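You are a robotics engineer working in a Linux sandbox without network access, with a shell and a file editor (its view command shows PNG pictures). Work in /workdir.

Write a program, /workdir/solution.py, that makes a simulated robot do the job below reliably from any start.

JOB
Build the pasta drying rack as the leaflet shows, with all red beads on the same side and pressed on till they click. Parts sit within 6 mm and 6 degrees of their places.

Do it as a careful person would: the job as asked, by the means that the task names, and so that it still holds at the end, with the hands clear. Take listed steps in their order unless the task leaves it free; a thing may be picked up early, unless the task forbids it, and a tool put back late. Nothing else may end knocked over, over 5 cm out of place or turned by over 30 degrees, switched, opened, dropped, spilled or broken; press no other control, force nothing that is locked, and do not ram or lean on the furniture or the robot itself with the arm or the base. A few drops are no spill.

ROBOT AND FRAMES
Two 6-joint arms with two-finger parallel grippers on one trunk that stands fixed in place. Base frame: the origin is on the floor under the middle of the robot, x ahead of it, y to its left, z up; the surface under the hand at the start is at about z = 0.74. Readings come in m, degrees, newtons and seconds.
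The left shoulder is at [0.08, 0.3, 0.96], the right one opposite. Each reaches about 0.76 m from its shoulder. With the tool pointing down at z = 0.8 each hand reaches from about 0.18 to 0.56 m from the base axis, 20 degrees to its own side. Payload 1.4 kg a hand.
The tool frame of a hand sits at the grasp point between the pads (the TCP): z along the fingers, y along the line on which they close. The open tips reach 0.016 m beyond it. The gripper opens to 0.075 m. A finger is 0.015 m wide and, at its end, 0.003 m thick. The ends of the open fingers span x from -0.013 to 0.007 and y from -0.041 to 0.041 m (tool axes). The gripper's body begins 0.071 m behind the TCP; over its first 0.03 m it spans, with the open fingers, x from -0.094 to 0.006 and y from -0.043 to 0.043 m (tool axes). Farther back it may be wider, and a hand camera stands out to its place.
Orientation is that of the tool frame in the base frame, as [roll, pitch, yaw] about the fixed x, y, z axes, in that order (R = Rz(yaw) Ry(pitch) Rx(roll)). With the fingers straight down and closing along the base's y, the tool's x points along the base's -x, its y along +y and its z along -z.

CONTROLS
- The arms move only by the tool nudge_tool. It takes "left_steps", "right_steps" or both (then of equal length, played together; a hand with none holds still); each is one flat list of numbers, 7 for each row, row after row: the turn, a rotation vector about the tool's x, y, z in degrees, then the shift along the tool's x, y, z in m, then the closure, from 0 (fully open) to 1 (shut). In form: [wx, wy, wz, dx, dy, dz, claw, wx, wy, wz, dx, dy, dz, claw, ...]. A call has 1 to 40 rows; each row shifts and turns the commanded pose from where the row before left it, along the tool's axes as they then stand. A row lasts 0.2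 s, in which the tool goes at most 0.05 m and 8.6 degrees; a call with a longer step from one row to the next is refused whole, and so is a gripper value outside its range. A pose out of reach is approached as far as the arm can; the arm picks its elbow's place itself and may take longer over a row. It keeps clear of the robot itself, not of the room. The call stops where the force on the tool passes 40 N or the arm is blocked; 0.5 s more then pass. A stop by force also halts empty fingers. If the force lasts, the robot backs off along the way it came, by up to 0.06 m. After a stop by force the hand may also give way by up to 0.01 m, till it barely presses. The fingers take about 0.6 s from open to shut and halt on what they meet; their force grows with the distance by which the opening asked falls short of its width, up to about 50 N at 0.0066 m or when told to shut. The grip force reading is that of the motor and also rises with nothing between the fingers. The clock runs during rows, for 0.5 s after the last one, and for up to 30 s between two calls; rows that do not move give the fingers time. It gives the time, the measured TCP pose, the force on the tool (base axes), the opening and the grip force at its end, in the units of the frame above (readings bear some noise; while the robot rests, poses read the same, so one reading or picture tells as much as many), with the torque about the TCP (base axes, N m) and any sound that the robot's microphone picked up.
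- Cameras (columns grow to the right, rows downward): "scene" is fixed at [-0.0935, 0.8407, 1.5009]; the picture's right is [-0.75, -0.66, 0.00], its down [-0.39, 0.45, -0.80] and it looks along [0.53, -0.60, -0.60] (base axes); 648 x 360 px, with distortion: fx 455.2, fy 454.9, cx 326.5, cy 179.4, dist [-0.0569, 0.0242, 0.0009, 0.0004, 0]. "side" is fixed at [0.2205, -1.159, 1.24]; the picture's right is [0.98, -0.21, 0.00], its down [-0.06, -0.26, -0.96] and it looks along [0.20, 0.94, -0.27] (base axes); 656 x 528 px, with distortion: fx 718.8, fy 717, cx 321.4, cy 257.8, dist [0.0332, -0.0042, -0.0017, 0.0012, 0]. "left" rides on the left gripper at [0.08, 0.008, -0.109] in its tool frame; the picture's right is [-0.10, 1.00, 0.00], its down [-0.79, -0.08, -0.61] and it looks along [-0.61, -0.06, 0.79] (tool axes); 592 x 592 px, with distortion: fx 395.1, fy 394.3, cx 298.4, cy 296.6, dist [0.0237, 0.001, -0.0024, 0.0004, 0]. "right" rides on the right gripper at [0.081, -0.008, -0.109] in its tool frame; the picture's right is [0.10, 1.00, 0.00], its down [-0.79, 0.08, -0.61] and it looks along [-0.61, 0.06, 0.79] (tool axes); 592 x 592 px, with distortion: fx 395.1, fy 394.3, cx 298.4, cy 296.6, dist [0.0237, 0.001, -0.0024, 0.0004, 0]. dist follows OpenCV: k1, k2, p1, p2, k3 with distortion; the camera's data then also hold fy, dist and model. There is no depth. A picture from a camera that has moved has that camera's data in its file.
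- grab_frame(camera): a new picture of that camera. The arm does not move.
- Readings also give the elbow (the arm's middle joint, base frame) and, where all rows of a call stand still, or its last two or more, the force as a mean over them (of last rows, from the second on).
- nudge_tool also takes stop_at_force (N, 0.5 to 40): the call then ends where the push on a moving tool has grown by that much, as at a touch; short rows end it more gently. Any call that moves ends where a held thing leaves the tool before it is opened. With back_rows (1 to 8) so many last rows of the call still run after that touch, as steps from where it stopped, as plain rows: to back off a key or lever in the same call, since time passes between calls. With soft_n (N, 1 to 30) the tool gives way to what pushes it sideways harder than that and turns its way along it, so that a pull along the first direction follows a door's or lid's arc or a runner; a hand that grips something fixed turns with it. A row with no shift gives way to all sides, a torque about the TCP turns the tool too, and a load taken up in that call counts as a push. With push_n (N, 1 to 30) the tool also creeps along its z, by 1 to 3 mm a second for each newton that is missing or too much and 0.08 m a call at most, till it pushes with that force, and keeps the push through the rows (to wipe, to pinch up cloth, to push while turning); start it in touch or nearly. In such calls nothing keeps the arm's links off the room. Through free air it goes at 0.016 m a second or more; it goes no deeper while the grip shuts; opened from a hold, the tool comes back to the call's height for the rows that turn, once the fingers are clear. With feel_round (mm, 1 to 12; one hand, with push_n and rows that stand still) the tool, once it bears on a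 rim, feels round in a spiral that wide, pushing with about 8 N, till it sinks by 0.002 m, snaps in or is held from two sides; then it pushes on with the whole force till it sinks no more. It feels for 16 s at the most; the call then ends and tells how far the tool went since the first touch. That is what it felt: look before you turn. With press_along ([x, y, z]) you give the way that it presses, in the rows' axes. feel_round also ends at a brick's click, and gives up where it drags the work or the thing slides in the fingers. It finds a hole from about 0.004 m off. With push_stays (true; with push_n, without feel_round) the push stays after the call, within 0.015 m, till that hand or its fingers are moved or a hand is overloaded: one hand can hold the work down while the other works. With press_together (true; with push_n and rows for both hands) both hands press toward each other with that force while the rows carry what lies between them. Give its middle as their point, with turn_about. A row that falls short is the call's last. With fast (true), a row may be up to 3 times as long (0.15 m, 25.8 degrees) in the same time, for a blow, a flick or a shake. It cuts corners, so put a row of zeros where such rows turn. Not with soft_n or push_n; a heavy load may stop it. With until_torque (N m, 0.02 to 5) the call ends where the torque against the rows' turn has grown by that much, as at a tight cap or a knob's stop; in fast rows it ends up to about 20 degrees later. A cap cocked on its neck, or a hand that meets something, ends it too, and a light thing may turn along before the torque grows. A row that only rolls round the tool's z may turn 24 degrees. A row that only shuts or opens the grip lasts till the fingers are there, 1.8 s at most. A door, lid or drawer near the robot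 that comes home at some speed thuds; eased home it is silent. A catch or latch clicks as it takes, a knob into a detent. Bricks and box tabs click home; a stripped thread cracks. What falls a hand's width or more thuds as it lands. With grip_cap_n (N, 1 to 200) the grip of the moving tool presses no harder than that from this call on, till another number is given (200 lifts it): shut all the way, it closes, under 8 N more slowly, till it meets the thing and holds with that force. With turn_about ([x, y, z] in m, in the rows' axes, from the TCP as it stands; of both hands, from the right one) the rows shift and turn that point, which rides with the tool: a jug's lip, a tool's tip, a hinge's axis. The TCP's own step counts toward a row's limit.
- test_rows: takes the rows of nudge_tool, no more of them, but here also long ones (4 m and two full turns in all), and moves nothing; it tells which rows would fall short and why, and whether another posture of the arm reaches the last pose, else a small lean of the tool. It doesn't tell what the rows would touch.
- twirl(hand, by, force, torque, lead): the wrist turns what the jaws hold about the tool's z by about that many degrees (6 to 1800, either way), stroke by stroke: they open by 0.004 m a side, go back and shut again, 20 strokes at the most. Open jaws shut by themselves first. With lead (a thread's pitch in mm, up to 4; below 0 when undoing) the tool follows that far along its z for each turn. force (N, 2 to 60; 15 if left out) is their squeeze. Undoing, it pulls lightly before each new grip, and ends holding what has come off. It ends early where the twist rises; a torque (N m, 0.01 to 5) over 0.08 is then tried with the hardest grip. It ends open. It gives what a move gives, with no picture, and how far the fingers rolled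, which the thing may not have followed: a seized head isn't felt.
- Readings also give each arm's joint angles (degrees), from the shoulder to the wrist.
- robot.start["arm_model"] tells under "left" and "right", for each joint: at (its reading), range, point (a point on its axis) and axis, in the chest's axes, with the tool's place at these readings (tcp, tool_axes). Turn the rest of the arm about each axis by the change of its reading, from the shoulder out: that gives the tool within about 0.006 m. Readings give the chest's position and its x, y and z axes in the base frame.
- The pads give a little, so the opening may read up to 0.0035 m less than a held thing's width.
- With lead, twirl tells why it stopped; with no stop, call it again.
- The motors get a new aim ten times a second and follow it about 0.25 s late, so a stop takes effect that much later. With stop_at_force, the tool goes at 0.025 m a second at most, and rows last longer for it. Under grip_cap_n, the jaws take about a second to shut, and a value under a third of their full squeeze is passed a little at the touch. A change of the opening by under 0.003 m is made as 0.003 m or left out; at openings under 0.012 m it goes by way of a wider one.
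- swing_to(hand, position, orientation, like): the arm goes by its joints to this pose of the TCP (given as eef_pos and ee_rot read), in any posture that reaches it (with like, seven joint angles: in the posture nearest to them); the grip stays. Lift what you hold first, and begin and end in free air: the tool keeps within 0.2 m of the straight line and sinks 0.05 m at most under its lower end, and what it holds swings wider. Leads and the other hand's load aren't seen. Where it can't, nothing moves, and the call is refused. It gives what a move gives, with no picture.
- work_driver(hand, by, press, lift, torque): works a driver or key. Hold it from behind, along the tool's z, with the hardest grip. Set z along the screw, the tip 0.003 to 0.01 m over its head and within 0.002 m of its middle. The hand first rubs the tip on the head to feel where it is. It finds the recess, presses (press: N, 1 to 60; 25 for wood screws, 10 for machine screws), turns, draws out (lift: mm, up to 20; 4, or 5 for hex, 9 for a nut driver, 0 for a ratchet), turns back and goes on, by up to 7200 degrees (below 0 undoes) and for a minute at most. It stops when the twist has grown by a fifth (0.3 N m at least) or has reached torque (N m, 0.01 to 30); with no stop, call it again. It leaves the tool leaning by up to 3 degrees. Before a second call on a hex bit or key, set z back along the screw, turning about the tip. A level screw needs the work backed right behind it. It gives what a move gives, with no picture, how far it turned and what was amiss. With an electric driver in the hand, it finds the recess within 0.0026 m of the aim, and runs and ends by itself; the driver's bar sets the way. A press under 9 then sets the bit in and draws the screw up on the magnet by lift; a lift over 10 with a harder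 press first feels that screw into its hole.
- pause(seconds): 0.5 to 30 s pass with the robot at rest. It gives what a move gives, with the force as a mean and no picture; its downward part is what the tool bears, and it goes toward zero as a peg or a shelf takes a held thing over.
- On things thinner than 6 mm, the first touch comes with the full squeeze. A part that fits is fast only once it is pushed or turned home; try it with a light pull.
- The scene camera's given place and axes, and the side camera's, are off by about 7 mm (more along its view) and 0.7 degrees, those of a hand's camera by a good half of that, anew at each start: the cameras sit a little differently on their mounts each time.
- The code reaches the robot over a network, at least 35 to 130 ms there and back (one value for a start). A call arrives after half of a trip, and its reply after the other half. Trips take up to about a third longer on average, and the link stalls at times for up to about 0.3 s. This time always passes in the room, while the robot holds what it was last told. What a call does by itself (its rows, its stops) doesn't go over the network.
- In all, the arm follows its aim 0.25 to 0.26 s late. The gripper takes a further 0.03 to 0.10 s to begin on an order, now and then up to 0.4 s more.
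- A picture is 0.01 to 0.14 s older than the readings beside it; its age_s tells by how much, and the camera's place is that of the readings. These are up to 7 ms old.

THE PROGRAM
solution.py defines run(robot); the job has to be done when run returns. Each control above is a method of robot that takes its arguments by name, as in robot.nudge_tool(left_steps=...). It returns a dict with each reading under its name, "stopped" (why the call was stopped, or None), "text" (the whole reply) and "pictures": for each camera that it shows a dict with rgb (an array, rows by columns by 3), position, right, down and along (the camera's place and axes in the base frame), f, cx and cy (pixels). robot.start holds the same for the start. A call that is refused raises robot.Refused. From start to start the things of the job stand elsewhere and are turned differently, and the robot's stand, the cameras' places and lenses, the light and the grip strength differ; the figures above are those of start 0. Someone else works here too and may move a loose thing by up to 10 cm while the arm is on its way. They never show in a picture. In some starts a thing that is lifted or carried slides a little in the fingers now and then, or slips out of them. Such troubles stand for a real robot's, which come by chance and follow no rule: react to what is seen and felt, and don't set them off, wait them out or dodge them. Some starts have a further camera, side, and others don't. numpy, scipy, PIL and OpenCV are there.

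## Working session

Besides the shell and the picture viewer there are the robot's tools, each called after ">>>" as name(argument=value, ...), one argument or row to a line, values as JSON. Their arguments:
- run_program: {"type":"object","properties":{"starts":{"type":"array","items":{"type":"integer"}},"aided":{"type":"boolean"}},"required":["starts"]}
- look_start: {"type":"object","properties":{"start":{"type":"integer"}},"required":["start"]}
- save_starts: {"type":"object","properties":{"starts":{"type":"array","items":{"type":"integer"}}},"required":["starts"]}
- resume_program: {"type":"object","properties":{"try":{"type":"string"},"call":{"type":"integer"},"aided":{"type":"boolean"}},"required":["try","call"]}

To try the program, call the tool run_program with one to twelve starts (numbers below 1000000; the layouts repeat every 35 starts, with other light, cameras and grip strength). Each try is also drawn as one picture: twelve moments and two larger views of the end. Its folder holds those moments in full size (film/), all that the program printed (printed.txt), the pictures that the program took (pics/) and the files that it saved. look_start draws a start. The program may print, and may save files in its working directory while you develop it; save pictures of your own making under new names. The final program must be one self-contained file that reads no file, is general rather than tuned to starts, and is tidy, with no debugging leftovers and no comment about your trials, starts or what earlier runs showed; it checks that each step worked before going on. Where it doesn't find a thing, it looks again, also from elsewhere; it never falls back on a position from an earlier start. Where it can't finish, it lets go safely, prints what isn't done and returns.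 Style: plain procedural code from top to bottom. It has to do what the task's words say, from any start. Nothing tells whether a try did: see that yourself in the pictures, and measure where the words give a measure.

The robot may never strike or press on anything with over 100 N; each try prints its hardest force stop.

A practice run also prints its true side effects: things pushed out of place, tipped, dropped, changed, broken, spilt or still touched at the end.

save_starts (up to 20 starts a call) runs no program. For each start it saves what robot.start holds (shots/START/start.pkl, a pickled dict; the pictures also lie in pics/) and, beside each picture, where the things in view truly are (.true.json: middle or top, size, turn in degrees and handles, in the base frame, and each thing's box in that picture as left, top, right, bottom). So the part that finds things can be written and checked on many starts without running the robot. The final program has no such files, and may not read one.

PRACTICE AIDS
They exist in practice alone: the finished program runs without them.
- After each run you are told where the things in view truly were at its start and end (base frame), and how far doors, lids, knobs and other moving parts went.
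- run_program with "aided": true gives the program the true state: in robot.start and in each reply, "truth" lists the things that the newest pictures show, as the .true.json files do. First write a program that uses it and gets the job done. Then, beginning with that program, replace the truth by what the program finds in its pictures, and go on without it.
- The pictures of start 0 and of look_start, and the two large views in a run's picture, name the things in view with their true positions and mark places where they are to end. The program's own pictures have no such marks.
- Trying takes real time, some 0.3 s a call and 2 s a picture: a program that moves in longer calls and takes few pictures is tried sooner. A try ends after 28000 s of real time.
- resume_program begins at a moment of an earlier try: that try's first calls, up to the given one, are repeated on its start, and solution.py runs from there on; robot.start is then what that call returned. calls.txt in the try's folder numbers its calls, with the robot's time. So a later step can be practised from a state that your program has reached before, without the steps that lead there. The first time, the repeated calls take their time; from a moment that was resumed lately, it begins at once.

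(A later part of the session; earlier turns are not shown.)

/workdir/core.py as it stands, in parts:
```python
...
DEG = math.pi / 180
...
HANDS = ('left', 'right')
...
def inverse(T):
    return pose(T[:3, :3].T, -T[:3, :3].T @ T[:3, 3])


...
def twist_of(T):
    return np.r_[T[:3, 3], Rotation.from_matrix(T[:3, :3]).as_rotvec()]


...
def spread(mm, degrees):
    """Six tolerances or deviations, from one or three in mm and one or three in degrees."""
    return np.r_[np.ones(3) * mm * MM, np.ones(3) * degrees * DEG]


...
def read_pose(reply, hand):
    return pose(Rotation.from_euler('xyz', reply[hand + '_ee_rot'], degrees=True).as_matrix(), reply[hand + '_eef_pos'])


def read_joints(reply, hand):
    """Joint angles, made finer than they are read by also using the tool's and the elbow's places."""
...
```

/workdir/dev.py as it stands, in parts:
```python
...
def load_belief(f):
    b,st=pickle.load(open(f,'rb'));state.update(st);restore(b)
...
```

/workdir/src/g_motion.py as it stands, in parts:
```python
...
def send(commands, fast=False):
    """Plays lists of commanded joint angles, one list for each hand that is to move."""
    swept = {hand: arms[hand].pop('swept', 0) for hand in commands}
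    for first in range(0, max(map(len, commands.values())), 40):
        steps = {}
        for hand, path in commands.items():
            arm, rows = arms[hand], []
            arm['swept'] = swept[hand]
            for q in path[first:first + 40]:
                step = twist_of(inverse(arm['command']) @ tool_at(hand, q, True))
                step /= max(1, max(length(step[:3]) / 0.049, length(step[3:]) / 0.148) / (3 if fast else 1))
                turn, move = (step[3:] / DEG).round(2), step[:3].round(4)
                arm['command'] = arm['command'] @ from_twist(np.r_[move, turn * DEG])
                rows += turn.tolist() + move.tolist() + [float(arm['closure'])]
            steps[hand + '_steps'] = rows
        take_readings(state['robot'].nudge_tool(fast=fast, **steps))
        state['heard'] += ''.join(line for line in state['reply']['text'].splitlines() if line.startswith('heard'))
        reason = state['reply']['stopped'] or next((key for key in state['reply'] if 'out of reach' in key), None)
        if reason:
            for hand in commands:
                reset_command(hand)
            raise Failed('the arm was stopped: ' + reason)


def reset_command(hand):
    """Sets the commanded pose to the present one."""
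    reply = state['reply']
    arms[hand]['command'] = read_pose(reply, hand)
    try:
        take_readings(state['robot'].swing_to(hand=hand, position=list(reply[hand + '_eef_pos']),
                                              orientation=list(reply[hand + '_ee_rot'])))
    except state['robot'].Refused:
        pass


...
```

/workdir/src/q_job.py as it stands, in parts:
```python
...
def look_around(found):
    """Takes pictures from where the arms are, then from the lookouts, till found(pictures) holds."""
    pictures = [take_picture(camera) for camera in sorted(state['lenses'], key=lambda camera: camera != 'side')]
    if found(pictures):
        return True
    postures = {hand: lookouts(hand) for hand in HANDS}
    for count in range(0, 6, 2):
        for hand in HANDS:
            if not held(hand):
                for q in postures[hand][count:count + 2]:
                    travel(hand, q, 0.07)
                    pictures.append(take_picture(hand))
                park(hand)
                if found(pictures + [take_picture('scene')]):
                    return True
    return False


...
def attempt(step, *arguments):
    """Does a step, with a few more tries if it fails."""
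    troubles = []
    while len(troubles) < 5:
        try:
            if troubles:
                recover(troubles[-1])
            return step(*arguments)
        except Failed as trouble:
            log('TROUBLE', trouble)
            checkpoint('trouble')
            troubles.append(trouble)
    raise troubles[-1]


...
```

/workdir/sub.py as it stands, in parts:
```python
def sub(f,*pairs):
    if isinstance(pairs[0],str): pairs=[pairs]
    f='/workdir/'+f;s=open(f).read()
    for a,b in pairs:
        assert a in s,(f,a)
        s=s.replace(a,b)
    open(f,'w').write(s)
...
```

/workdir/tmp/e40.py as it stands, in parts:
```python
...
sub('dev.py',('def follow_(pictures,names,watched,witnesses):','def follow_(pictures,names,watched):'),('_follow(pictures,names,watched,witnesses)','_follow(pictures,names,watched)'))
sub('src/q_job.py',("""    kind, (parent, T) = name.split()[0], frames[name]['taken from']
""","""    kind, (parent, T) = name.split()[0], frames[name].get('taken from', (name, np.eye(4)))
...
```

```bash
cd /workdir && ls runs | tail -14; d=$(ls -d runs/051*164*); ls $d | head -20; grep -n "swing" $d/calls.txt | head; grep -nE "TROUBLE|DROPPED" $d/out.txt | head -20; cat dev.py | head -80; cat t20.py
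```

```text
049_start151
050_start143
051_start152
051_start153
051_start154
051_start155
051_start156
051_start157
051_start159
051_start160
051_start161
051_start162
051_start163
051_start164
calls.txt
ck_1096.pkl
ck_1167.pkl
ck_1259.pkl
ck_1358.pkl
ck_1432.pkl
ck_147.pkl
ck_1494.pkl
ck_15.pkl
ck_1550.pkl
ck_1624.pkl
ck_1701.pkl
ck_1763.pkl
ck_181.pkl
ck_1813.pkl
ck_1862.pkl
ck_1927.pkl
ck_1932.pkl
ck_1934.pkl
ck_1936.pkl
95:95 199.5 s swing_to
54:95 TROUBLE the arm was stopped: stopped in row 7 (left hand): the held thing left the tool; the commanded pose is now the measured one
56:95 DROPPED upright 1 [0.6  0.36 0.8 ]
401:550 TROUBLE the rod 2 does not go in
569:763 TROUBLE the rod 1 does not go in
654:860 TROUBLE the rod 1 does not go in
736:956 TROUBLE the rod 1 does not go in
969:1432 TROUBLE the fingers do not get round the rod 3
978:1494 TROUBLE the fingers do not get round the rod 3
1042:1701 TROUBLE the fingers do not get round the rod 1
1051:1763 TROUBLE the fingers do not get round the rod 1
1060:1813 TROUBLE the fingers do not get round the rod 1
"""Development harness: logs, checkpoints."""
import os,sys,time,pickle,traceback,shutil
os.environ['OMP_NUM_THREADS']='1'
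from devtools import *
cv2.setNumThreads(1)
class Wrap:
    def __init__(s,robot,n): s.r=robot;s.n=n;s.start=robot.start;s.Refused=robot.Refused;s.truth=robot.start.get('truth');s.rows=[]
    def __getattr__(s,k):
        f=getattr(s.r,k)
        def call(**a):
            s.n+=1;r=f(**a)
            if r.get('truth'): s.truth=r['truth']
            s.rows.append((s.n,k,{x:y for x,y in r.items() if x not in('pictures','truth','arm_model')},{h:arms[h]['command'].copy() for h in HANDS}))
            t=[l for l in r['text'].split('\n') if not l.startswith(('time','left_','right_','chest','left joints','right joints')) and l.strip() and k!='grab_frame']
            if t: log('   >>',' | '.join(t)[:300])
            return r
        return call
OUT=None
def log(*a):
    if OUT: print(state['robot'].n if 'robot' in state else '',*a,file=OUT,flush=True)
    else: print(*a)
core.log=log
def belief():
    return snapshot(),{k:v for k,v in state.items() if k not in('robot','reply','cov')}
def checkpoint(tag=''):
    n=state['robot'].n;pickle.dump(belief(),open('ck_%d.pkl'%n,'wb'));log('CK',tag,'t=%.0f'%state['reply']['time'],'cpu=%.0f'%time.process_time())
core.checkpoint=checkpoint
def load_belief(f):
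    b,st=pickle.load(open(f,'rb'));state.update(st);restore(b)
_take=core.take_picture;_follow=core.follow
def take(camera,reply=None):
    p=_take(camera,reply)
    if OUT:
        os.makedirs('looks',exist_ok=True);n=state['robot'].n
        pickle.dump((belief(),camera,cv2.imencode('.png',p['rgb'])[1],state['robot'].truth),open('looks/%d.pkl'%n,'wb'))
    return p
core.take_picture=take
def follow_(pictures,names,watched):
    b={n:frames[n]['pose'] for n in watched}
    seen=_follow(pictures,names,watched)
    if watched and OUT:
        S=[]
        for picture in pictures:
            sh=fit(picture,[m for m in names if lineage(m)[0] in watched],1)[0];S.append({n:(overall(x),sum(c for _,c in x.values())) for n in watched for x in [{m:sh[m] for m in family(n) if m in sh}]})
        log('  look',''.join(p['camera'][0] for p in pictures),' '.join('%s:%s d%.1f/%.1f'%(n.replace(' ',''),','.join('%.2f/%d'%sh[n] for sh in S),length((inverse(b[n])@frames[n]['pose'])[:3,3])/MM,length(twist_of(inverse(b[n])@frames[n]['pose'])[3:])/DEG) for n in watched))
    return seen
core.follow=follow_
def load_look(run,n):
    (b,st),camera,png,truth=pickle.load(open('/workdir/runs/%s/looks/%d.pkl'%(run,n),'rb'));state.update(st);restore(b)
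    p=_take(camera,{'pictures':{camera:{'rgb':cv2.imdecode(png,1)}}});p['truth']=truth;return p
def sync():
    for h in HANDS:
        T=arms[h]['command'];take_readings(state['robot'].swing_to(hand=h,position=T[:3,3].tolist(),orientation=Rotation.from_matrix(T[:3,:3]).as_euler('xyz',degrees=True).tolist()))
def harness(robot,job,resume=None,do_sync=False):
    global OUT
    OUT=open('out.txt','w');n=int(resume.split('_')[-1][:-4]) if resume else 0
    w=Wrap(robot,n)
    if resume: load_belief('/workdir/runs/'+resume);state.update(robot=w,reply=robot.start);log('replay dq',*[(read_joints(robot.start,h)-arms[h]['q']).round(2) for h in HANDS]);(sync() if do_sync else take_readings(robot.start))
    else: begin(w)
    try: job()
    except Failed as e: log('FAILED',e,[f.name for f in traceback.extract_tb(e.__traceback__)][2:]);checkpoint('failed');core.give_up()
    except Exception: log(traceback.format_exc())
    checkpoint('end');pickle.dump(w.rows,open('rows.pkl','wb'))
def truth_now(camera='scene'):
    return state['robot'].grab_frame(camera=camera).get('truth')
def whole(first=0,last=99):
    for i,s in enumerate(core.steps()):
        if first<=i<=last:
            log('STEP',i,s[1].__name__,*s[2:]);core.attempt(*s[1:]);checkpoint('step %d'%i)
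from dev import *
import glob
load_belief('runs/051_start164/ck_1432.pkl')
for run in sorted(glob.glob('runs/051_*'))[::2]+['runs/051_start164']:
    R=[x for x in pickle.load(open(run+'/rows.pkl','rb')) if x[1]=='nudge_tool']
    for h in ('right',):
        Q=np.array([read_joints(r,h) for n,k,r,c in R]);C=np.array([joints_for(h,c[h],True)[0] for n,k,r,c in R]);N=np.array([x[0] for x in R])
        D=(C-Q)[1:];dq=np.diff(Q,axis=0);W=np.array([r[h+'_width'] for n,k,r,c in R])[1:];G=np.array([r[h+'_grasp_force'] for n,k,r,c in R])[1:]
        free=((G<15)|(W<0.005))
        TC=[];OW=[]
        for q in Q[1:]:
            ch=links(h,q,True);x,y,_=apply(ch[6],[0.088,0,-0.12]);TC.append(screws(ch).T@[0,0,-1,-y,x,0]);OW.append(torques(h,q)[0])
        TC=np.array(TC);OW=np.array(OW);o=[]
        for j in (3,4,5):
            m=free&(abs(dq[:,j])>2.5)&(abs(dq[:,j])<15)
            A=np.c_[np.sign(dq[m,j]),TC[m,j]/STIFFNESS[j],np.ones(m.sum())];s=np.linalg.lstsq(A,D[m,j],rcond=None)[0]
            o.append('j%d n%d lag %.2f camN %.2f c %.2f rms %.2f'%(j,m.sum(),*s,np.std(A@s-D[m,j])))
        print(run[-3:],' | '.join(o))
R=pickle.load(open('runs/051_start164/rows.pkl','rb'))
for n,k,r,c in R:
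    if (1372<=n<=1396 or 1433<=n<=1446 or 1500<=n<=1512) and k!='grab_frame':
        q=read_joints(r,'right');print(n,q.round(1),(joints_for('right',c['right'],True)[0]-q).round(1),r['right_ft_force'],r['right_ft_torque'])
```

```bash
cd /workdir && cat > t21.py <<'E'
from dev import *
load_belief('runs/051_start164/ck_1432.pkl')
R=pickle.load(open('runs/051_start164/rows.pkl','rb'))
for n,k,r,c in R:
    if n in (92,93,94,95,96):
        d=twist_of(inverse(c['right'])@read_pose(r,'right'))/spread(1,1)
        print(n,k,d.round(2),r['stopped'])
# mean of measured-in-command twist, tool axes, over calls in which right moved
def mean(a,b):
    D=[];last=None
    for n,k,r,c in R:
        if k!='nudge_tool':continue
        q=read_joints(r,'right')
        if last is not None and a<=n<b and abs(q-last).max()>2 and (r['right_grasp_force']<15 or r['right_width']<0.005):
            D.append(twist_of(read_pose(r,'right')@inverse(c['right']))[3:]/DEG)
        last=q
    return len(D),np.mean(D,0).round(2)
for a,b in((0,95),(95,400),(400,900),(900,1400),(1400,2000)):print(a,b,mean(a,b))
for run in ('152','155','163'):
    R=pickle.load(open('runs/051_start%s/rows.pkl'%run,'rb'));print(run,mean(0,95),mean(95,3000))
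E
python t21.py
```

```text
92 nudge_tool [ 1.14  1.64 -3.6  -0.04 -1.18 -0.69] None
93 nudge_tool [ 1.11  1.73 -3.59 -0.04 -1.18 -0.69] None
94 nudge_tool [ 1.11  1.73 -3.59 -0.04 -1.18 -0.69] stopped in row 7 (left hand): the held thing left the tool; the commanded pose is now the measured one
95 swing_to [ 1.02  1.95 -4.07 -0.14 -1.27 -0.73] None
96 nudge_tool [ 1.02  1.95 -4.07 -0.14 -1.27 -0.73] None
0 95 (5, array([-0.81,  0.1 , -0.08]))
95 400 (31, array([-1.52,  0.11, -0.22]))
400 900 (51, array([-1.39, -0.36, -0.14]))
900 1400 (72, array([-1.27, -0.25,  0.03]))
1400 2000 (73, array([-1.31, -0.07,  0.09]))
152 (14, array([-0.11,  0.18, -0.26])) (114, array([-0.18,  0.16, -0.08]))
155 (15, array([-0.64,  0.41, -0.23])) (110, array([ 0.04,  0.56, -0.07]))
163 (7, array([-0.1 ,  0.51, -0.14])) (122, array([-0.32,  0.53, -0.04]))
```

```bash
cd /workdir && cp -r src src_051 && python - <<'E'
from sub import *
sub('src/g_motion.py','''            for hand in commands:
                reset_command(hand)''','''            for hand in HANDS:
                reset_command(hand)''')
sub('src/g_motion.py','"""Sets the commanded pose to the present one."""','"""Sets the commanded pose to the present one, so that it is known again after a stop of either arm."""')
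sub('src/q_job.py','while len(troubles) < 5:','while len(troubles) < 8:')
E
cat src/d_shapes.py src/e_room.py src/f_vision.py src/h_travel.py
```

```text
# ---------------------------------------------------------------- shapes (given in mm)
# A shape is a list of parts. A part has edges (two ends, the normals of two faces, whether it is a
# crease) and, if it is a solid, the planes of its convex hull and a block around it.

def solid(corners, is_round=False, crease=60):
    corners = np.array(corners, float) * MM
    hull, edges = ConvexHull(corners), []
    for face, ends in enumerate(hull.simplices):
        for skip, neighbour in enumerate(hull.neighbors[face]):
            a, b = hull.equations[face, :3], hull.equations[neighbour, :3]
            if neighbour > face and a @ b < 1 - 1e-7:
                edges.append(np.r_[corners[np.delete(ends, skip)].ravel(), a, b, a @ b < math.cos(crease * DEG)])
    low, high = corners.min(0), corners.max(0)
    return {'edges': np.array(edges), 'planes': np.unique(hull.equations.round(7), axis=0),
            'middle': (low + high) / 2, 'half': (high - low) / 2, 'round': is_round}


def slab(x, y, levels):
    """A solid with a rectangular section around x, y; levels are (z, half length, half width)."""
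    return solid([(x + i * a, y + j * b, z) for z, a, b in levels for i in (-1, 1) for j in (-1, 1)])


def block(x, y, half_x, half_y, low, high):
    return slab(x, y, [(low, half_x, half_y), (high, half_x, half_y)])


def circle(x, radius, y=0, z=0):
    return [(x, y + radius * math.cos(a), z + radius * math.sin(a)) for a in np.arange(24) * math.pi / 12]


def turned(profile):
    """A solid turned about the x axis; the profile is a list of (x, radius)."""
    return solid([point for x, radius in profile for point in circle(x, radius)], True, 50)


def rim(corners, normal):
    """A closed line on a face, such as the mouth of a hole."""
    corners = np.array(corners, float) * MM
    return {'edges': np.array([np.r_[a, b, normal, normal, 1] for a, b in zip(corners, np.roll(corners, -1, 0))])}


def rectangle(x, half_x, half_y, z):
    return rim([(x + i * half_x, j * half_y, z) for i, j in ((1, 1), (1, -1), (-1, -1), (-1, 1))], [0, 0, 1])


SOCKET, SOCKET_TOP, PLATE_TOP = 105, 52, 18
HOLES, HOLE_HEIGHT, BAR_HALF = (-100, -60, -20, 20, 60, 100), 215, 8
ROD_TIP, HEAD_HALF, BEAD_HALF = 250, 10, 10.5

FOOT = [slab(0, 0, [(0, 134.3, 73.7), (16.8, 134.3, 73.7), (PLATE_TOP, 133.1, 72.5)])]
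FOOT += [block(x, 0, 19.3, 26.2, PLATE_TOP, SOCKET_TOP) for x in (-SOCKET, SOCKET)]
FOOT += [rectangle(x, 10, 16.7, SOCKET_TOP) for x in (-SOCKET, SOCKET)]
UPRIGHT = [block(0, 0, 7.8, 14.8, 0, 200.2), block(0, 0, BAR_HALF, 118, 200.2, 229.8)]
UPRIGHT += [rim(circle(side * BAR_HALF, 6.5, y, HOLE_HEIGHT), [side, 0, 0]) for y in HOLES for side in (-1, 1)]
ROD = [turned([(-HEAD_HALF, 6.8), (-5.5, 11.4), (9.3, 11.4), (HEAD_HALF, 10.7)]),
       turned([(HEAD_HALF, 5.9), (ROD_TIP - 1.2, 5.9), (ROD_TIP - 0.2, 4.9)])]
BEAD = [turned([(-10.3, 7), (-5.6, 11.4), (9.9, 11.4), (BEAD_HALF, 10.8)]), rim(circle(10, 6.2), [1, 0, 0])]
TRAY = [dict(block(0, 0, 78, 55, 0, 18), edges=np.zeros((0, 13))),
        rim([(math.copysign(72, math.cos(a)) + 6 * math.cos(a), math.copysign(49, math.sin(a)) + 6 * math.sin(a), 18)
             for a in np.add.outer(np.arange(4) * 90, [1, 30, 60, 89]).ravel() * DEG], [0, 0, 1])]
HOLDER = [block(0, 0, 61.8, 59.7, 0, 11.5)] + [block(x, 0, 16.8, 23.6, 11.5, 36) for x in (-32, 32)]
CRADLE = [block(0, 0, 90.5, 120.5, 0, 4)] + [block(x, 0, 6, 120.5, 4, 20) for x in (-80, 80)]
STRIP = [block(0, 0, 160, 18, 0, 5)] + [block(0, y, 156, 2, 5, 8) for y in (-10, 10)]
LEAFLET = [block(0.5, 0, 0.5, 209.5, 2, 301), dict(block(90, 0, 89, 209.5, 2, 200), edges=np.zeros((0, 13)))]

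FINGER = ((16, -6, 3), (7, -11, 4), (0, -15, 6), (-10, -23, 9), (-20, -31, 13), (-30, -40, 16), (-40, -50, 20),
          (-48, -66, 23), (-56, -94, 26), (-71, -94, 26))       # z, least x and thickness, in the tool's frame
HAND_BODY = [block(-44, 0, 52, 46, -110, -67), block(-44, 0, 33, 33, -200, -110)]
FINGERS = {side: [solid([(x, side * y, z) for z, least, thick in levels for x in (least - 2, 8) for y in (-1, thick + 2)])
                  for levels in (FINGER[:7], FINGER[6:])] for side in (-1, 1)}


def solids(shape):
    return [part for part in shape if 'planes' in part]


# ---------------------------------------------------------------- keeping clear of things

ROOM = [block(500, 0, 1500, 1500, 0, 740), block(0, 0, 160, 440, 835, 900), block(-50, 0, 50, 50, 900, 1700)]


def hand_balls(width):
    """Balls (x, y, z, radius) that fill the gripper and its camera, in the tool's frame."""
    balls = [(x, side * (width / 2 / MM + y), z, 1) for z, least, thick in FINGER for side in (-1, 1)
             for x in np.linspace(least, 6, min((6 - least) // 7 + 1, 6)) for y in ((1, thick - 1) if z <= 0 else (1.5,))]
    balls += [(x, y, z, 12) for x in np.linspace(-84, -4, 5) for y in np.linspace(-33, 33, 4) for z in (-79, -95)]
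    balls += [(-44, 0, z, 33) for z in range(-110, -210, -20)]
    balls += [(x, 0, -125, 9) for x in range(0, 80, 15)] + [(88, 0, -120, 23)]
    return np.array(balls) * MM


def moved_balls(T, balls):
    return np.c_[apply(T, balls[:, :3]), balls[:, 3]]


def shape_balls(shape):
    balls = []
    for part in solids(shape):
        radius = part['half'].min()
        axes = [np.linspace(radius - half, half - radius, int((half - radius) / 0.008 + 1.7)) for half in part['half']]
        balls += [np.r_[part['middle'] + point, radius] for point in itertools.product(*axes)]
    return np.array(balls)


def tool_balls(hand, width=None):
    """Balls of the gripper and of what it holds."""
    balls = [hand_balls(arms[hand]['width'] if width is None else width)]
    for name in things():
        if carrier(name) == hand:
            balls.append(moved_balls(inverse(where(hand)) @ where(name), shape_balls(frames[name]['shape'])))
    return np.vstack(balls)


def link_balls(chain):
    shoulder, elbow, wrist = chain[1:4, :3, 3]
    balls = [np.r_[apply(chain[3], [0.074, 0, 0.065]), 0.04], np.r_[wrist, 0.042]]
    balls += [np.r_[elbow + (wrist - elbow) * share, 0.045] for share in np.linspace(0, 0.85, 7)]
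    return np.array(balls + [np.r_[shoulder + (elbow - shoulder) * share, 0.05] for share in (0.5, 0.75)])


def arm_balls(hand, q, tool):
    chain = links(hand, q)
    return np.vstack([moved_balls(chain[6], tool), link_balls(chain)])


def obstacles(hand, ignore=(), other=True):
    """Blocks of all that the hand must not touch, and the balls of the other arm."""
    placed = [(np.eye(4), part) for part in ROOM]
    for name in things():
        if carrier(name) != hand and name not in ignore:
            placed += [(where(name), part) for part in solids(frames[name]['shape'])]
    second = OTHER[hand]
    return {'into': np.array([inverse(T @ shift(*part['middle'])) for T, part in placed]),
            'half': np.array([part['half'] for _, part in placed]),
            'round': np.array([part['round'] for _, part in placed]),
            'arm': arm_balls(second, true_joints(second), hand_balls(arms[second]['width']))[::-2] if other else None}


def gaps(balls, around):
    """How far each ball is from the blocks."""
    local = balls[:, :3] @ around['into'][:, :3, :3].transpose(0, 2, 1) + around['into'][:, None, :3, 3]
    local[around['round'], :, 1] = length(local[around['round'], :, 1:])
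    local[around['round'], :, 2] = 0
    outside = abs(local) - around['half'][:, None]
    return (length(outside.clip(0)) + outside.max(2).clip(None, 0)).min(0) - balls[:, 3]


def between_arms(mine, theirs):
    return (length(mine[::-2, None, :3] - theirs[:, :3]) - mine[::-2, 3:] - theirs[:, 3]).min() - 0.02


def clearance(balls, around):
    gap = gaps(balls, around).min()
    return gap if around['arm'] is None else min(gap, between_arms(balls, around['arm']))


# ---------------------------------------------------------------- fitting shapes to pictures

JITTER = spread(0.3, 0.07)      # errors that all things in one picture share, as a shift of the camera
SWELL = 0.4 * MM                # round things look thinner or thicker by about this much, as the light falls


def take_picture(camera, reply=None):
    rgb = (reply or state['robot'].grab_frame(camera=camera))['pictures'][camera]['rgb']
    return {'camera': camera + ' camera', 'lens': state['lenses'][camera], 'rgb': rgb, 'posture': posture(),
            'tones': np.sqrt(rgb.astype(np.float32) + 10) * 10}


def hues(picture):
    """The picture without its light and shade, for the shiny tray."""
    logs = np.log(picture['rgb'].astype(np.float32) + 10)
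    return dict({key: picture[key] for key in ('camera', 'lens', 'rgb', 'posture')},
                tones=cv2.GaussianBlur(logs - logs.mean(2, keepdims=True), (0, 0), 0.8) * 150)


def project(lens, points):
    depth = np.maximum(points[..., 2], 1e-3)
    x, y = (points[..., 0] / depth).clip(-1.5, 1.5), (points[..., 1] / depth).clip(-1.5, 1.5)
    k1, k2, p1, p2, k3 = lens['dist']
    r = x * x + y * y
    gain = 1 + r * (k1 + r * (k2 + r * k3))
    return np.stack([lens['f'] * (x * gain + 2 * p1 * x * y + p2 * (r + 2 * x * x)) + lens['cx'],
                     lens['fy'] * (y * gain + p1 * (r + 2 * y * y) + 2 * p2 * x * y) + lens['cy']], -1)


def in_picture(lens, pixels):
    return ((pixels > 4) & (pixels < np.array(lens['size']) - 5)).all(-1)


def hand_screens(T, width):
    fingers = [(T @ shift(0, side * width / 2, 0), part) for side in (-1, 1) for part in FINGERS[side]]
    return fingers + [(T, part) for part in HAND_BODY]


def robot_screens(hands=HANDS):
    """The parts of the robot that can hide things: solids with their poses, and balls."""
    placed = [entry for hand in hands for entry in hand_screens(where(hand), arms[hand]['width'])]
    placed += [(np.eye(4), part) for part in ROOM[1:]]
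    balls = [link_balls(links(hand, true_joints(hand))) for hand in hands]
    return placed, np.vstack([np.zeros((0, 4))] + balls)


def screens_of(names):
    return [(where(name), part) for name in names for part in solids(frames[name]['shape'])]


def behind_balls(points, eye, balls):
    rays, centres = points - eye, balls[:, :3] - eye
    share = (rays @ centres.T / (rays * rays).sum(1)[:, None]).clip(0, 1)
    return length(share[..., None] * rays[:, None] - centres) < balls[:, 3]


def hidden(points, eye, placed, balls=np.zeros((0, 4))):
    out = behind_balls(points, eye, balls).any(1)
    if not placed:
        return out
    bounds = np.array([np.r_[apply(T, part['middle']), length(part['half'])] for T, part in placed])
    for (T, part), near in zip(placed, behind_balls(points, eye, bounds).T):
        near &= ~out
        if near.any():
            normals = part['planes'][:, :3] @ T[:3, :3].T
            height = (points[near] - T[:3, 3]) @ normals.T + part['planes'][:, 3] + 3e-4
            rise = (eye - points[near]) @ normals.T
            share = -height / np.where(abs(rise) < 1e-9, 1e-9, rise)
            out[near] = np.where(rise < 0, share, 0).max(1).clip(0) < np.where(rise >= 0, share, 1).min(1).clip(None, 1)
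    return out


def edge_points(shape, T, lens, gap=4):
    """Points on the outline and creases of a shape at T in the camera, and the edges' directions there."""
    edges, eye = np.vstack([part['edges'] for part in shape]), inverse(T)[:3, 3]
    first, second = (((eye - edges[:, :3]) * edges[:, i:i + 3]).sum(1) > 0 for i in (6, 9))
    edges = edges[(first != second) | (first & (edges[:, 12] > 0))]
    if not len(edges):
        return np.zeros((0, 3)), np.zeros((0, 3))
    along, ray = edges[:, 3:6] - edges[:, :3], (edges[:, :3] + edges[:, 3:6]) / 2 - eye
    ends = np.cumsum(np.r_[0, length(np.cross(along, ray)) / (ray * ray).sum(1) * lens['f']])
    marks = np.interp(np.arange(0.1, ends[-1], max(gap, ends[-1] / 700)), ends, np.arange(len(ends)))
    index = marks.astype(int)
    return edges[index, :3] + (marks - index)[:, None] * along[index], unit(along[index])


def edge_pixels(lens, T, points, directions):
    """Pixels of edge points, the edges' normals there, and how the pixels move with the thing's twist and swell."""
    pixels = project(lens, apply(T, points))
    slopes = np.stack([(project(lens, apply(T, points + step * 1e-5)) - pixels) / 1e-5 for step in np.eye(3)], -1)
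    tangents = unit(np.einsum('nak,nk->na', slopes, directions))
    swelling = slopes @ unit(points * [0, 1, 1])[..., None]
    return pixels, tangents[:, ::-1] * [-1, 1], np.concatenate([slopes, np.cross(points[:, None], slopes), swelling], 2)


def swell_of(name):
    return SWELL * frames[name]['shape'][0]['round']


def visible_edges(picture, poses, rest, balls):
    """For things at poses in the camera: their edge points that nothing hides."""
    camera, out = where(picture['camera']), {}
    placed = rest + [(camera @ T, part) for name, T in poses.items() for part in solids(frames[name]['shape'])]
    for name, T in poses.items():
        points, directions = edge_points(frames[name]['shape'], T, picture['lens'])
        seen = in_picture(picture['lens'], project(picture['lens'], apply(T, points)))
        seen[seen] = ~hidden(apply(camera @ T, points[seen]), camera[:3, 3], placed, balls)
        if name in RODS:        # the edge of a rod does not show against another rod
            others = screens_of(rod for rod in RODS if rod != name and rod in things())
            seen[seen] = ~hidden(apply(camera, apply(T, points[seen]) * 3), camera[:3, 3], others)
        if seen.sum() >= 8:
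            out[name] = points[seen], directions[seen]
    return out


def nearest_edges(picture, pixels, normals, reach):
    """How far along each normal the likeliest edge lies, and how strong it is."""
    if 'sharp' not in picture:
        picture['sharp'] = cv2.GaussianBlur(picture['tones'], (0, 0), 0.7)
    steps, profile = np.arange(-reach - 1, reach + 1.01, 0.5), 0
    for aside in (-1.5, 0, 1.5):
        at = ((pixels + aside * normals[:, ::-1] * [-1, 1])[:, None] + steps[:, None] * normals[:, None]).astype(np.float32)
        profile = profile + cv2.remap(picture['sharp'], at, None, cv2.INTER_LINEAR, borderMode=cv2.BORDER_REPLICATE) / 3
    slope = length(profile[:, 2:] - profile[:, :-2])
    before, here, after, steps = slope[:, :-2], slope[:, 1:-1], slope[:, 2:], steps[2:-2]
    score = np.where((here >= before) & (here > after) & (here > 2), np.sqrt(here) * np.exp(-(steps / reach) ** 2), 0)
    best = np.arange(len(pixels)), score.argmax(1)
    a, b, c = before[best], here[best], after[best]
    return steps[best[1]] + 0.25 * (a - c) / np.minimum(a - 2 * b + c, -1e-6), np.where(score[best] > 0, b, 0)


def edge_maps(picture, blur):
    """At half size, for eight directions of the normal: how much of an edge there is near each pixel."""
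    if blur not in picture:
        if blur == 0:
            soft = cv2.GaussianBlur(picture['tones'], (0, 0), 1.2)
            x, y = (cv2.Sobel(soft, cv2.CV_32F, i, 1 - i, scale=0.125) for i in (1, 0))
            xx, xy, yy = (cv2.resize(cv2.transform(v, np.ones((1, 3))), None, fx=0.5, fy=0.5, interpolation=cv2.INTER_AREA)
                          for v in (x * x, x * y, y * y))
            across = [np.sqrt(abs(xx * math.cos(a) ** 2 + xy * math.sin(2 * a) + yy * math.sin(a) ** 2))
                      for a in np.arange(8) * math.pi / 8]
            picture[0] = np.array([across[i] - across[i - 4] - 0.3 for i in range(8)]).clip(0, 3) / 3
        else:
            picture[blur] = np.array([cv2.GaussianBlur(layer, (0, 0), blur / 2) for layer in edge_maps(picture, 0)])
    return picture[blur]


def rough_fit(picture, pixels, normals, slopes, within):
    """Searches the unknowns (each of deviation 1) for the place where most edges agree, coarse to fine."""
    telling = length(np.einsum('na,nam->nm', normals, slopes)).clip(0.3, 10)
    keep = state['random'].choice(len(pixels), 260, p=telling / telling.sum())
    pixels, normals, slopes = pixels[keep], normals[keep], slopes[keep]
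    sizes, axes = np.linalg.eigh(np.einsum('nam,nak->mk', slopes, slopes) / len(pixels))
    sizes, slopes = np.sqrt(sizes.clip(1e-6)), (slopes @ axes).astype(np.float32)
    layer = np.round(np.arctan2(normals[:, 1], normals[:, 0]) * 8 / math.pi).astype(int) % 8
    best, searched = np.zeros((1, len(sizes))), np.zeros(len(sizes), bool)
    for blur in (6, 3, 3, 1.5, 1.5):
        if blur < min(sizes.max(), within):
            wanted = sizes > blur / 2
            reach = np.where(searched, np.minimum(1, blur * 1.2 / sizes), np.minimum(1.3, within / sizes)) * wanted
            tries = np.repeat(best, (1500 if searched.any() else 4000) // len(best), 0)
            tries = np.vstack([best, tries + state['random'].normal(size=tries.shape) * reach]).astype(np.float32)
            maps = edge_maps(picture, blur)
            x, y = (((pixels[:, i] + 0.5 + tries @ slopes[:, i].T) / 2).astype(int).clip(0, maps.shape[2 - i] - 1) for i in (0, 1))
            score = maps[layer, y, x].mean(1) * (1 - 0.006 * (tries ** 2).sum(1))
            best, searched = tries[np.argsort(-score)[:20]], searched | wanted
    return axes @ best[0]


def fit(picture, names, within=100):
    """Fits things to a picture within what the belief allows. Tells the share of each one's edges that
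    are found, and gives the step of the unknowns and the loss of covariance that the fit stands for."""
    names = [name for name in names if not frames[name]['lost']]
    if not names:
        return {}, None, None
    links_to = [relative(name, picture['camera']) for name in names]
    H = np.vstack([np.eye(7, 6) @ J for _, J in links_to])
    jitter = np.vstack([np.eye(7, 6) @ adjoint(inverse(T)) for T, _ in links_to]) * JITTER
    swells = np.outer([swell_of(name) for name in names], np.eye(7)[6]).ravel()
    sizes, axes = np.linalg.eigh(H @ state['cov'] @ H.T + jitter @ jitter.T + np.diag(swells ** 2))
    sizes = np.sqrt(sizes.clip(1e-12))
    moves = dict(zip(names, (axes * sizes).reshape(len(names), 7, -1)))
    robot, balls = robot_screens()
    rest = robot + screens_of(name for name in things() if name not in names)
    found = np.zeros(len(sizes))
    for reach in (0, 5, 3, 2, 1.5, 1.5):
        poses = {name: T @ from_twist(moves[name][:6] @ found) for name, (T, _) in zip(names, links_to)}
        if reach in (0, 5, 2):
            edges = visible_edges(picture, poses, rest, balls)
        if not edges:
            return {}, None, None
        parts = [edge_pixels(picture['lens'], poses[name], *edges[name]) for name in edges]
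        pixels = np.vstack([part[0] + part[2][..., 6] * (moves[name][6] @ found) for part, name in zip(parts, edges)])
        normals = np.vstack([part[1] for part in parts])
        slopes = np.vstack([part[2] @ moves[name] for part, name in zip(parts, edges)])
        owner = np.repeat(np.arange(len(parts)), [len(part[0]) for part in parts])
        if reach == 0:
            found = rough_fit(picture, pixels, normals, slopes, within)
            continue
        offset, strength = nearest_edges(picture, pixels, normals, reach)
        slopes, step = np.einsum('na,nam->nm', normals, slopes), np.zeros(len(found))
        trust = (np.minimum(strength, 8) / 8) ** 2 / (0.6 ** 2 * np.maximum(1, np.bincount(owner) / 20))[owner]
        for width in (reach / 2, reach / 3, reach / 4, reach / 4):
            weight = trust / (1 + ((offset - slopes @ step) / width) ** 2)
            information = slopes.T @ (slopes * weight[:, None]) + np.eye(len(found))
            step = np.linalg.solve(information, slopes.T @ (weight * offset) - found)
        found = found + step
    agrees = (abs(offset - slopes @ step) < 0.7) & (strength > 0)
    shares = {name: (agrees[owner == i].mean(), (owner == i).sum()) for i, name in enumerate(edges)}
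    gain = state['cov'] @ H.T @ (axes / sizes)
    return shares, gain @ found, gain @ (np.eye(len(found)) - np.linalg.inv(information)) @ gain.T


def overall(shares):
    return sum(share * count for share, count in shares.values()) / (sum(count for _, count in shares.values()) + 5)


def observe(picture, names, least=0.5, within=100):
    """Takes what a picture shows of these things into the belief. Gives the shares of the first fit."""
    shares, step, loss = fit(picture, names, within)
    good = [name for name, (share, _) in shares.items() if share >= least]
    if overall(shares) < least - 0.1:
        return {name: (0, count) for name, (_, count) in shares.items()}
    if good and len(good) < len(shares):
        shares.update(observe(picture, good, least, within))
    elif good:
        correct(step)
        state['cov'] = state['cov'] - loss
    return shares


# ---------------------------------------------------------------- finding ways and viewpoints

LEVERS = np.array([0.55, 0.55, 0.45, 0.3, 0.25, 0.15]) * DEG
PARK = {'left': np.array([50, -25, 110, 70, 0, 0.0]), 'right': np.array([-50, -25, 110, 70, 0, 0.0])}


def find_way(hand, start, goal, room_at, margin):
    """Corners of a way in joint space that keeps a margin, less near its ends. None if there is none."""
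    ends = [(q, room_at(q) - 0.002) for q in (start, goal)]

    def free_until(a, b):
        total, gone = length((b - a) * LEVERS) + 1e-9, 0.0
        while True:
            q = a + (b - a) * min(1, gone / total)
            spare = room_at(q) - min([margin] + [room + 0.2 * length((q - end) * LEVERS) for end, room in ends])
            if spare < 0 or gone >= total:
                return 1.0 if spare >= 0 else max(0, gone - 0.03) / total
            gone += max(0.008, spare * 0.8)

    random, trees, way, offsets = state['random'], [[[start]], [[goal]]], [start, goal], arms[hand]['errors'][:6]
    low, high = LIMITS[0] + [50, 20, 20, 5, 5, 5] + offsets.clip(0), LIMITS[1] - [50, 20, 15, 5, 5, 5] + offsets.clip(None, 0)
    for attempt in range(500 if free_until(start, goal) < 1 else 0):
        aim, size = start if random.random() < 0.5 else goal, random.choice([6, 15, 30])
        if random.random() < 0.5:
            aim = joints_for(hand, shift(*(random.normal(size=3) + [-0.5, 0, 0.3]) * size * 0.004) @ tool_at(hand, aim))[0]
        else:
            aim = aim + random.normal(size=6) * size
        aim, reached = aim.clip(low, high), []
        for tree in trees[::1 if attempt % 2 else -1]:
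            branch = min(tree, key=lambda nodes: length((nodes[-1] - aim) * LEVERS))
            share = free_until(branch[-1], aim)
            aim = branch[-1] + (aim - branch[-1]) * share
            tree.append(branch + [aim])
            reached.append(share)
        way = trees[0][-1] + trees[1][-1][-2::-1] if reached[1] == 1 else None
        if way:
            break
    for _ in range(40 if way and len(way) > 2 else 0):
        i, j = sorted(random.choice(len(way) - 1, 2, replace=False)) if len(way) > 2 else (0, 0)
        a, b = (way[k] + (way[k + 1] - way[k]) * random.choice([0, random.random(), 1]) for k in (i, j))
        if j > i and free_until(a, b) == 1:
            way = way[:i + 1] + [a, b] + way[j + 1:]
            way = [q for k, q in enumerate(way) if k == 0 or length(q - way[k - 1]) > 0.01]
    return way


def travel(hand, goal, margin=0.03):
    """Takes the arm to these true joint angles through free air. With a load, it looks for a short and low way."""
    tool, around = tool_balls(hand), obstacles(hand)
    arms[hand]['trim'] = np.zeros(6)
    for room in (margin, margin * 0.6, margin * 0.3):
        ways = (find_way(hand, true_joints(hand), goal, lambda q: clearance(arm_balls(hand, q, tool), around), room)
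                for _ in range(6 if held(hand) else 1))
        paths = [in_steps(way) for way in itertools.takewhile(bool, ways)]
        if paths:
            return glide(hand, min(paths, key=lambda path: sum(tool_at(hand, q)[2, 3] - TABLE for q in path)))
    raise NoWay('there is no free way for the %s arm' % hand)
```

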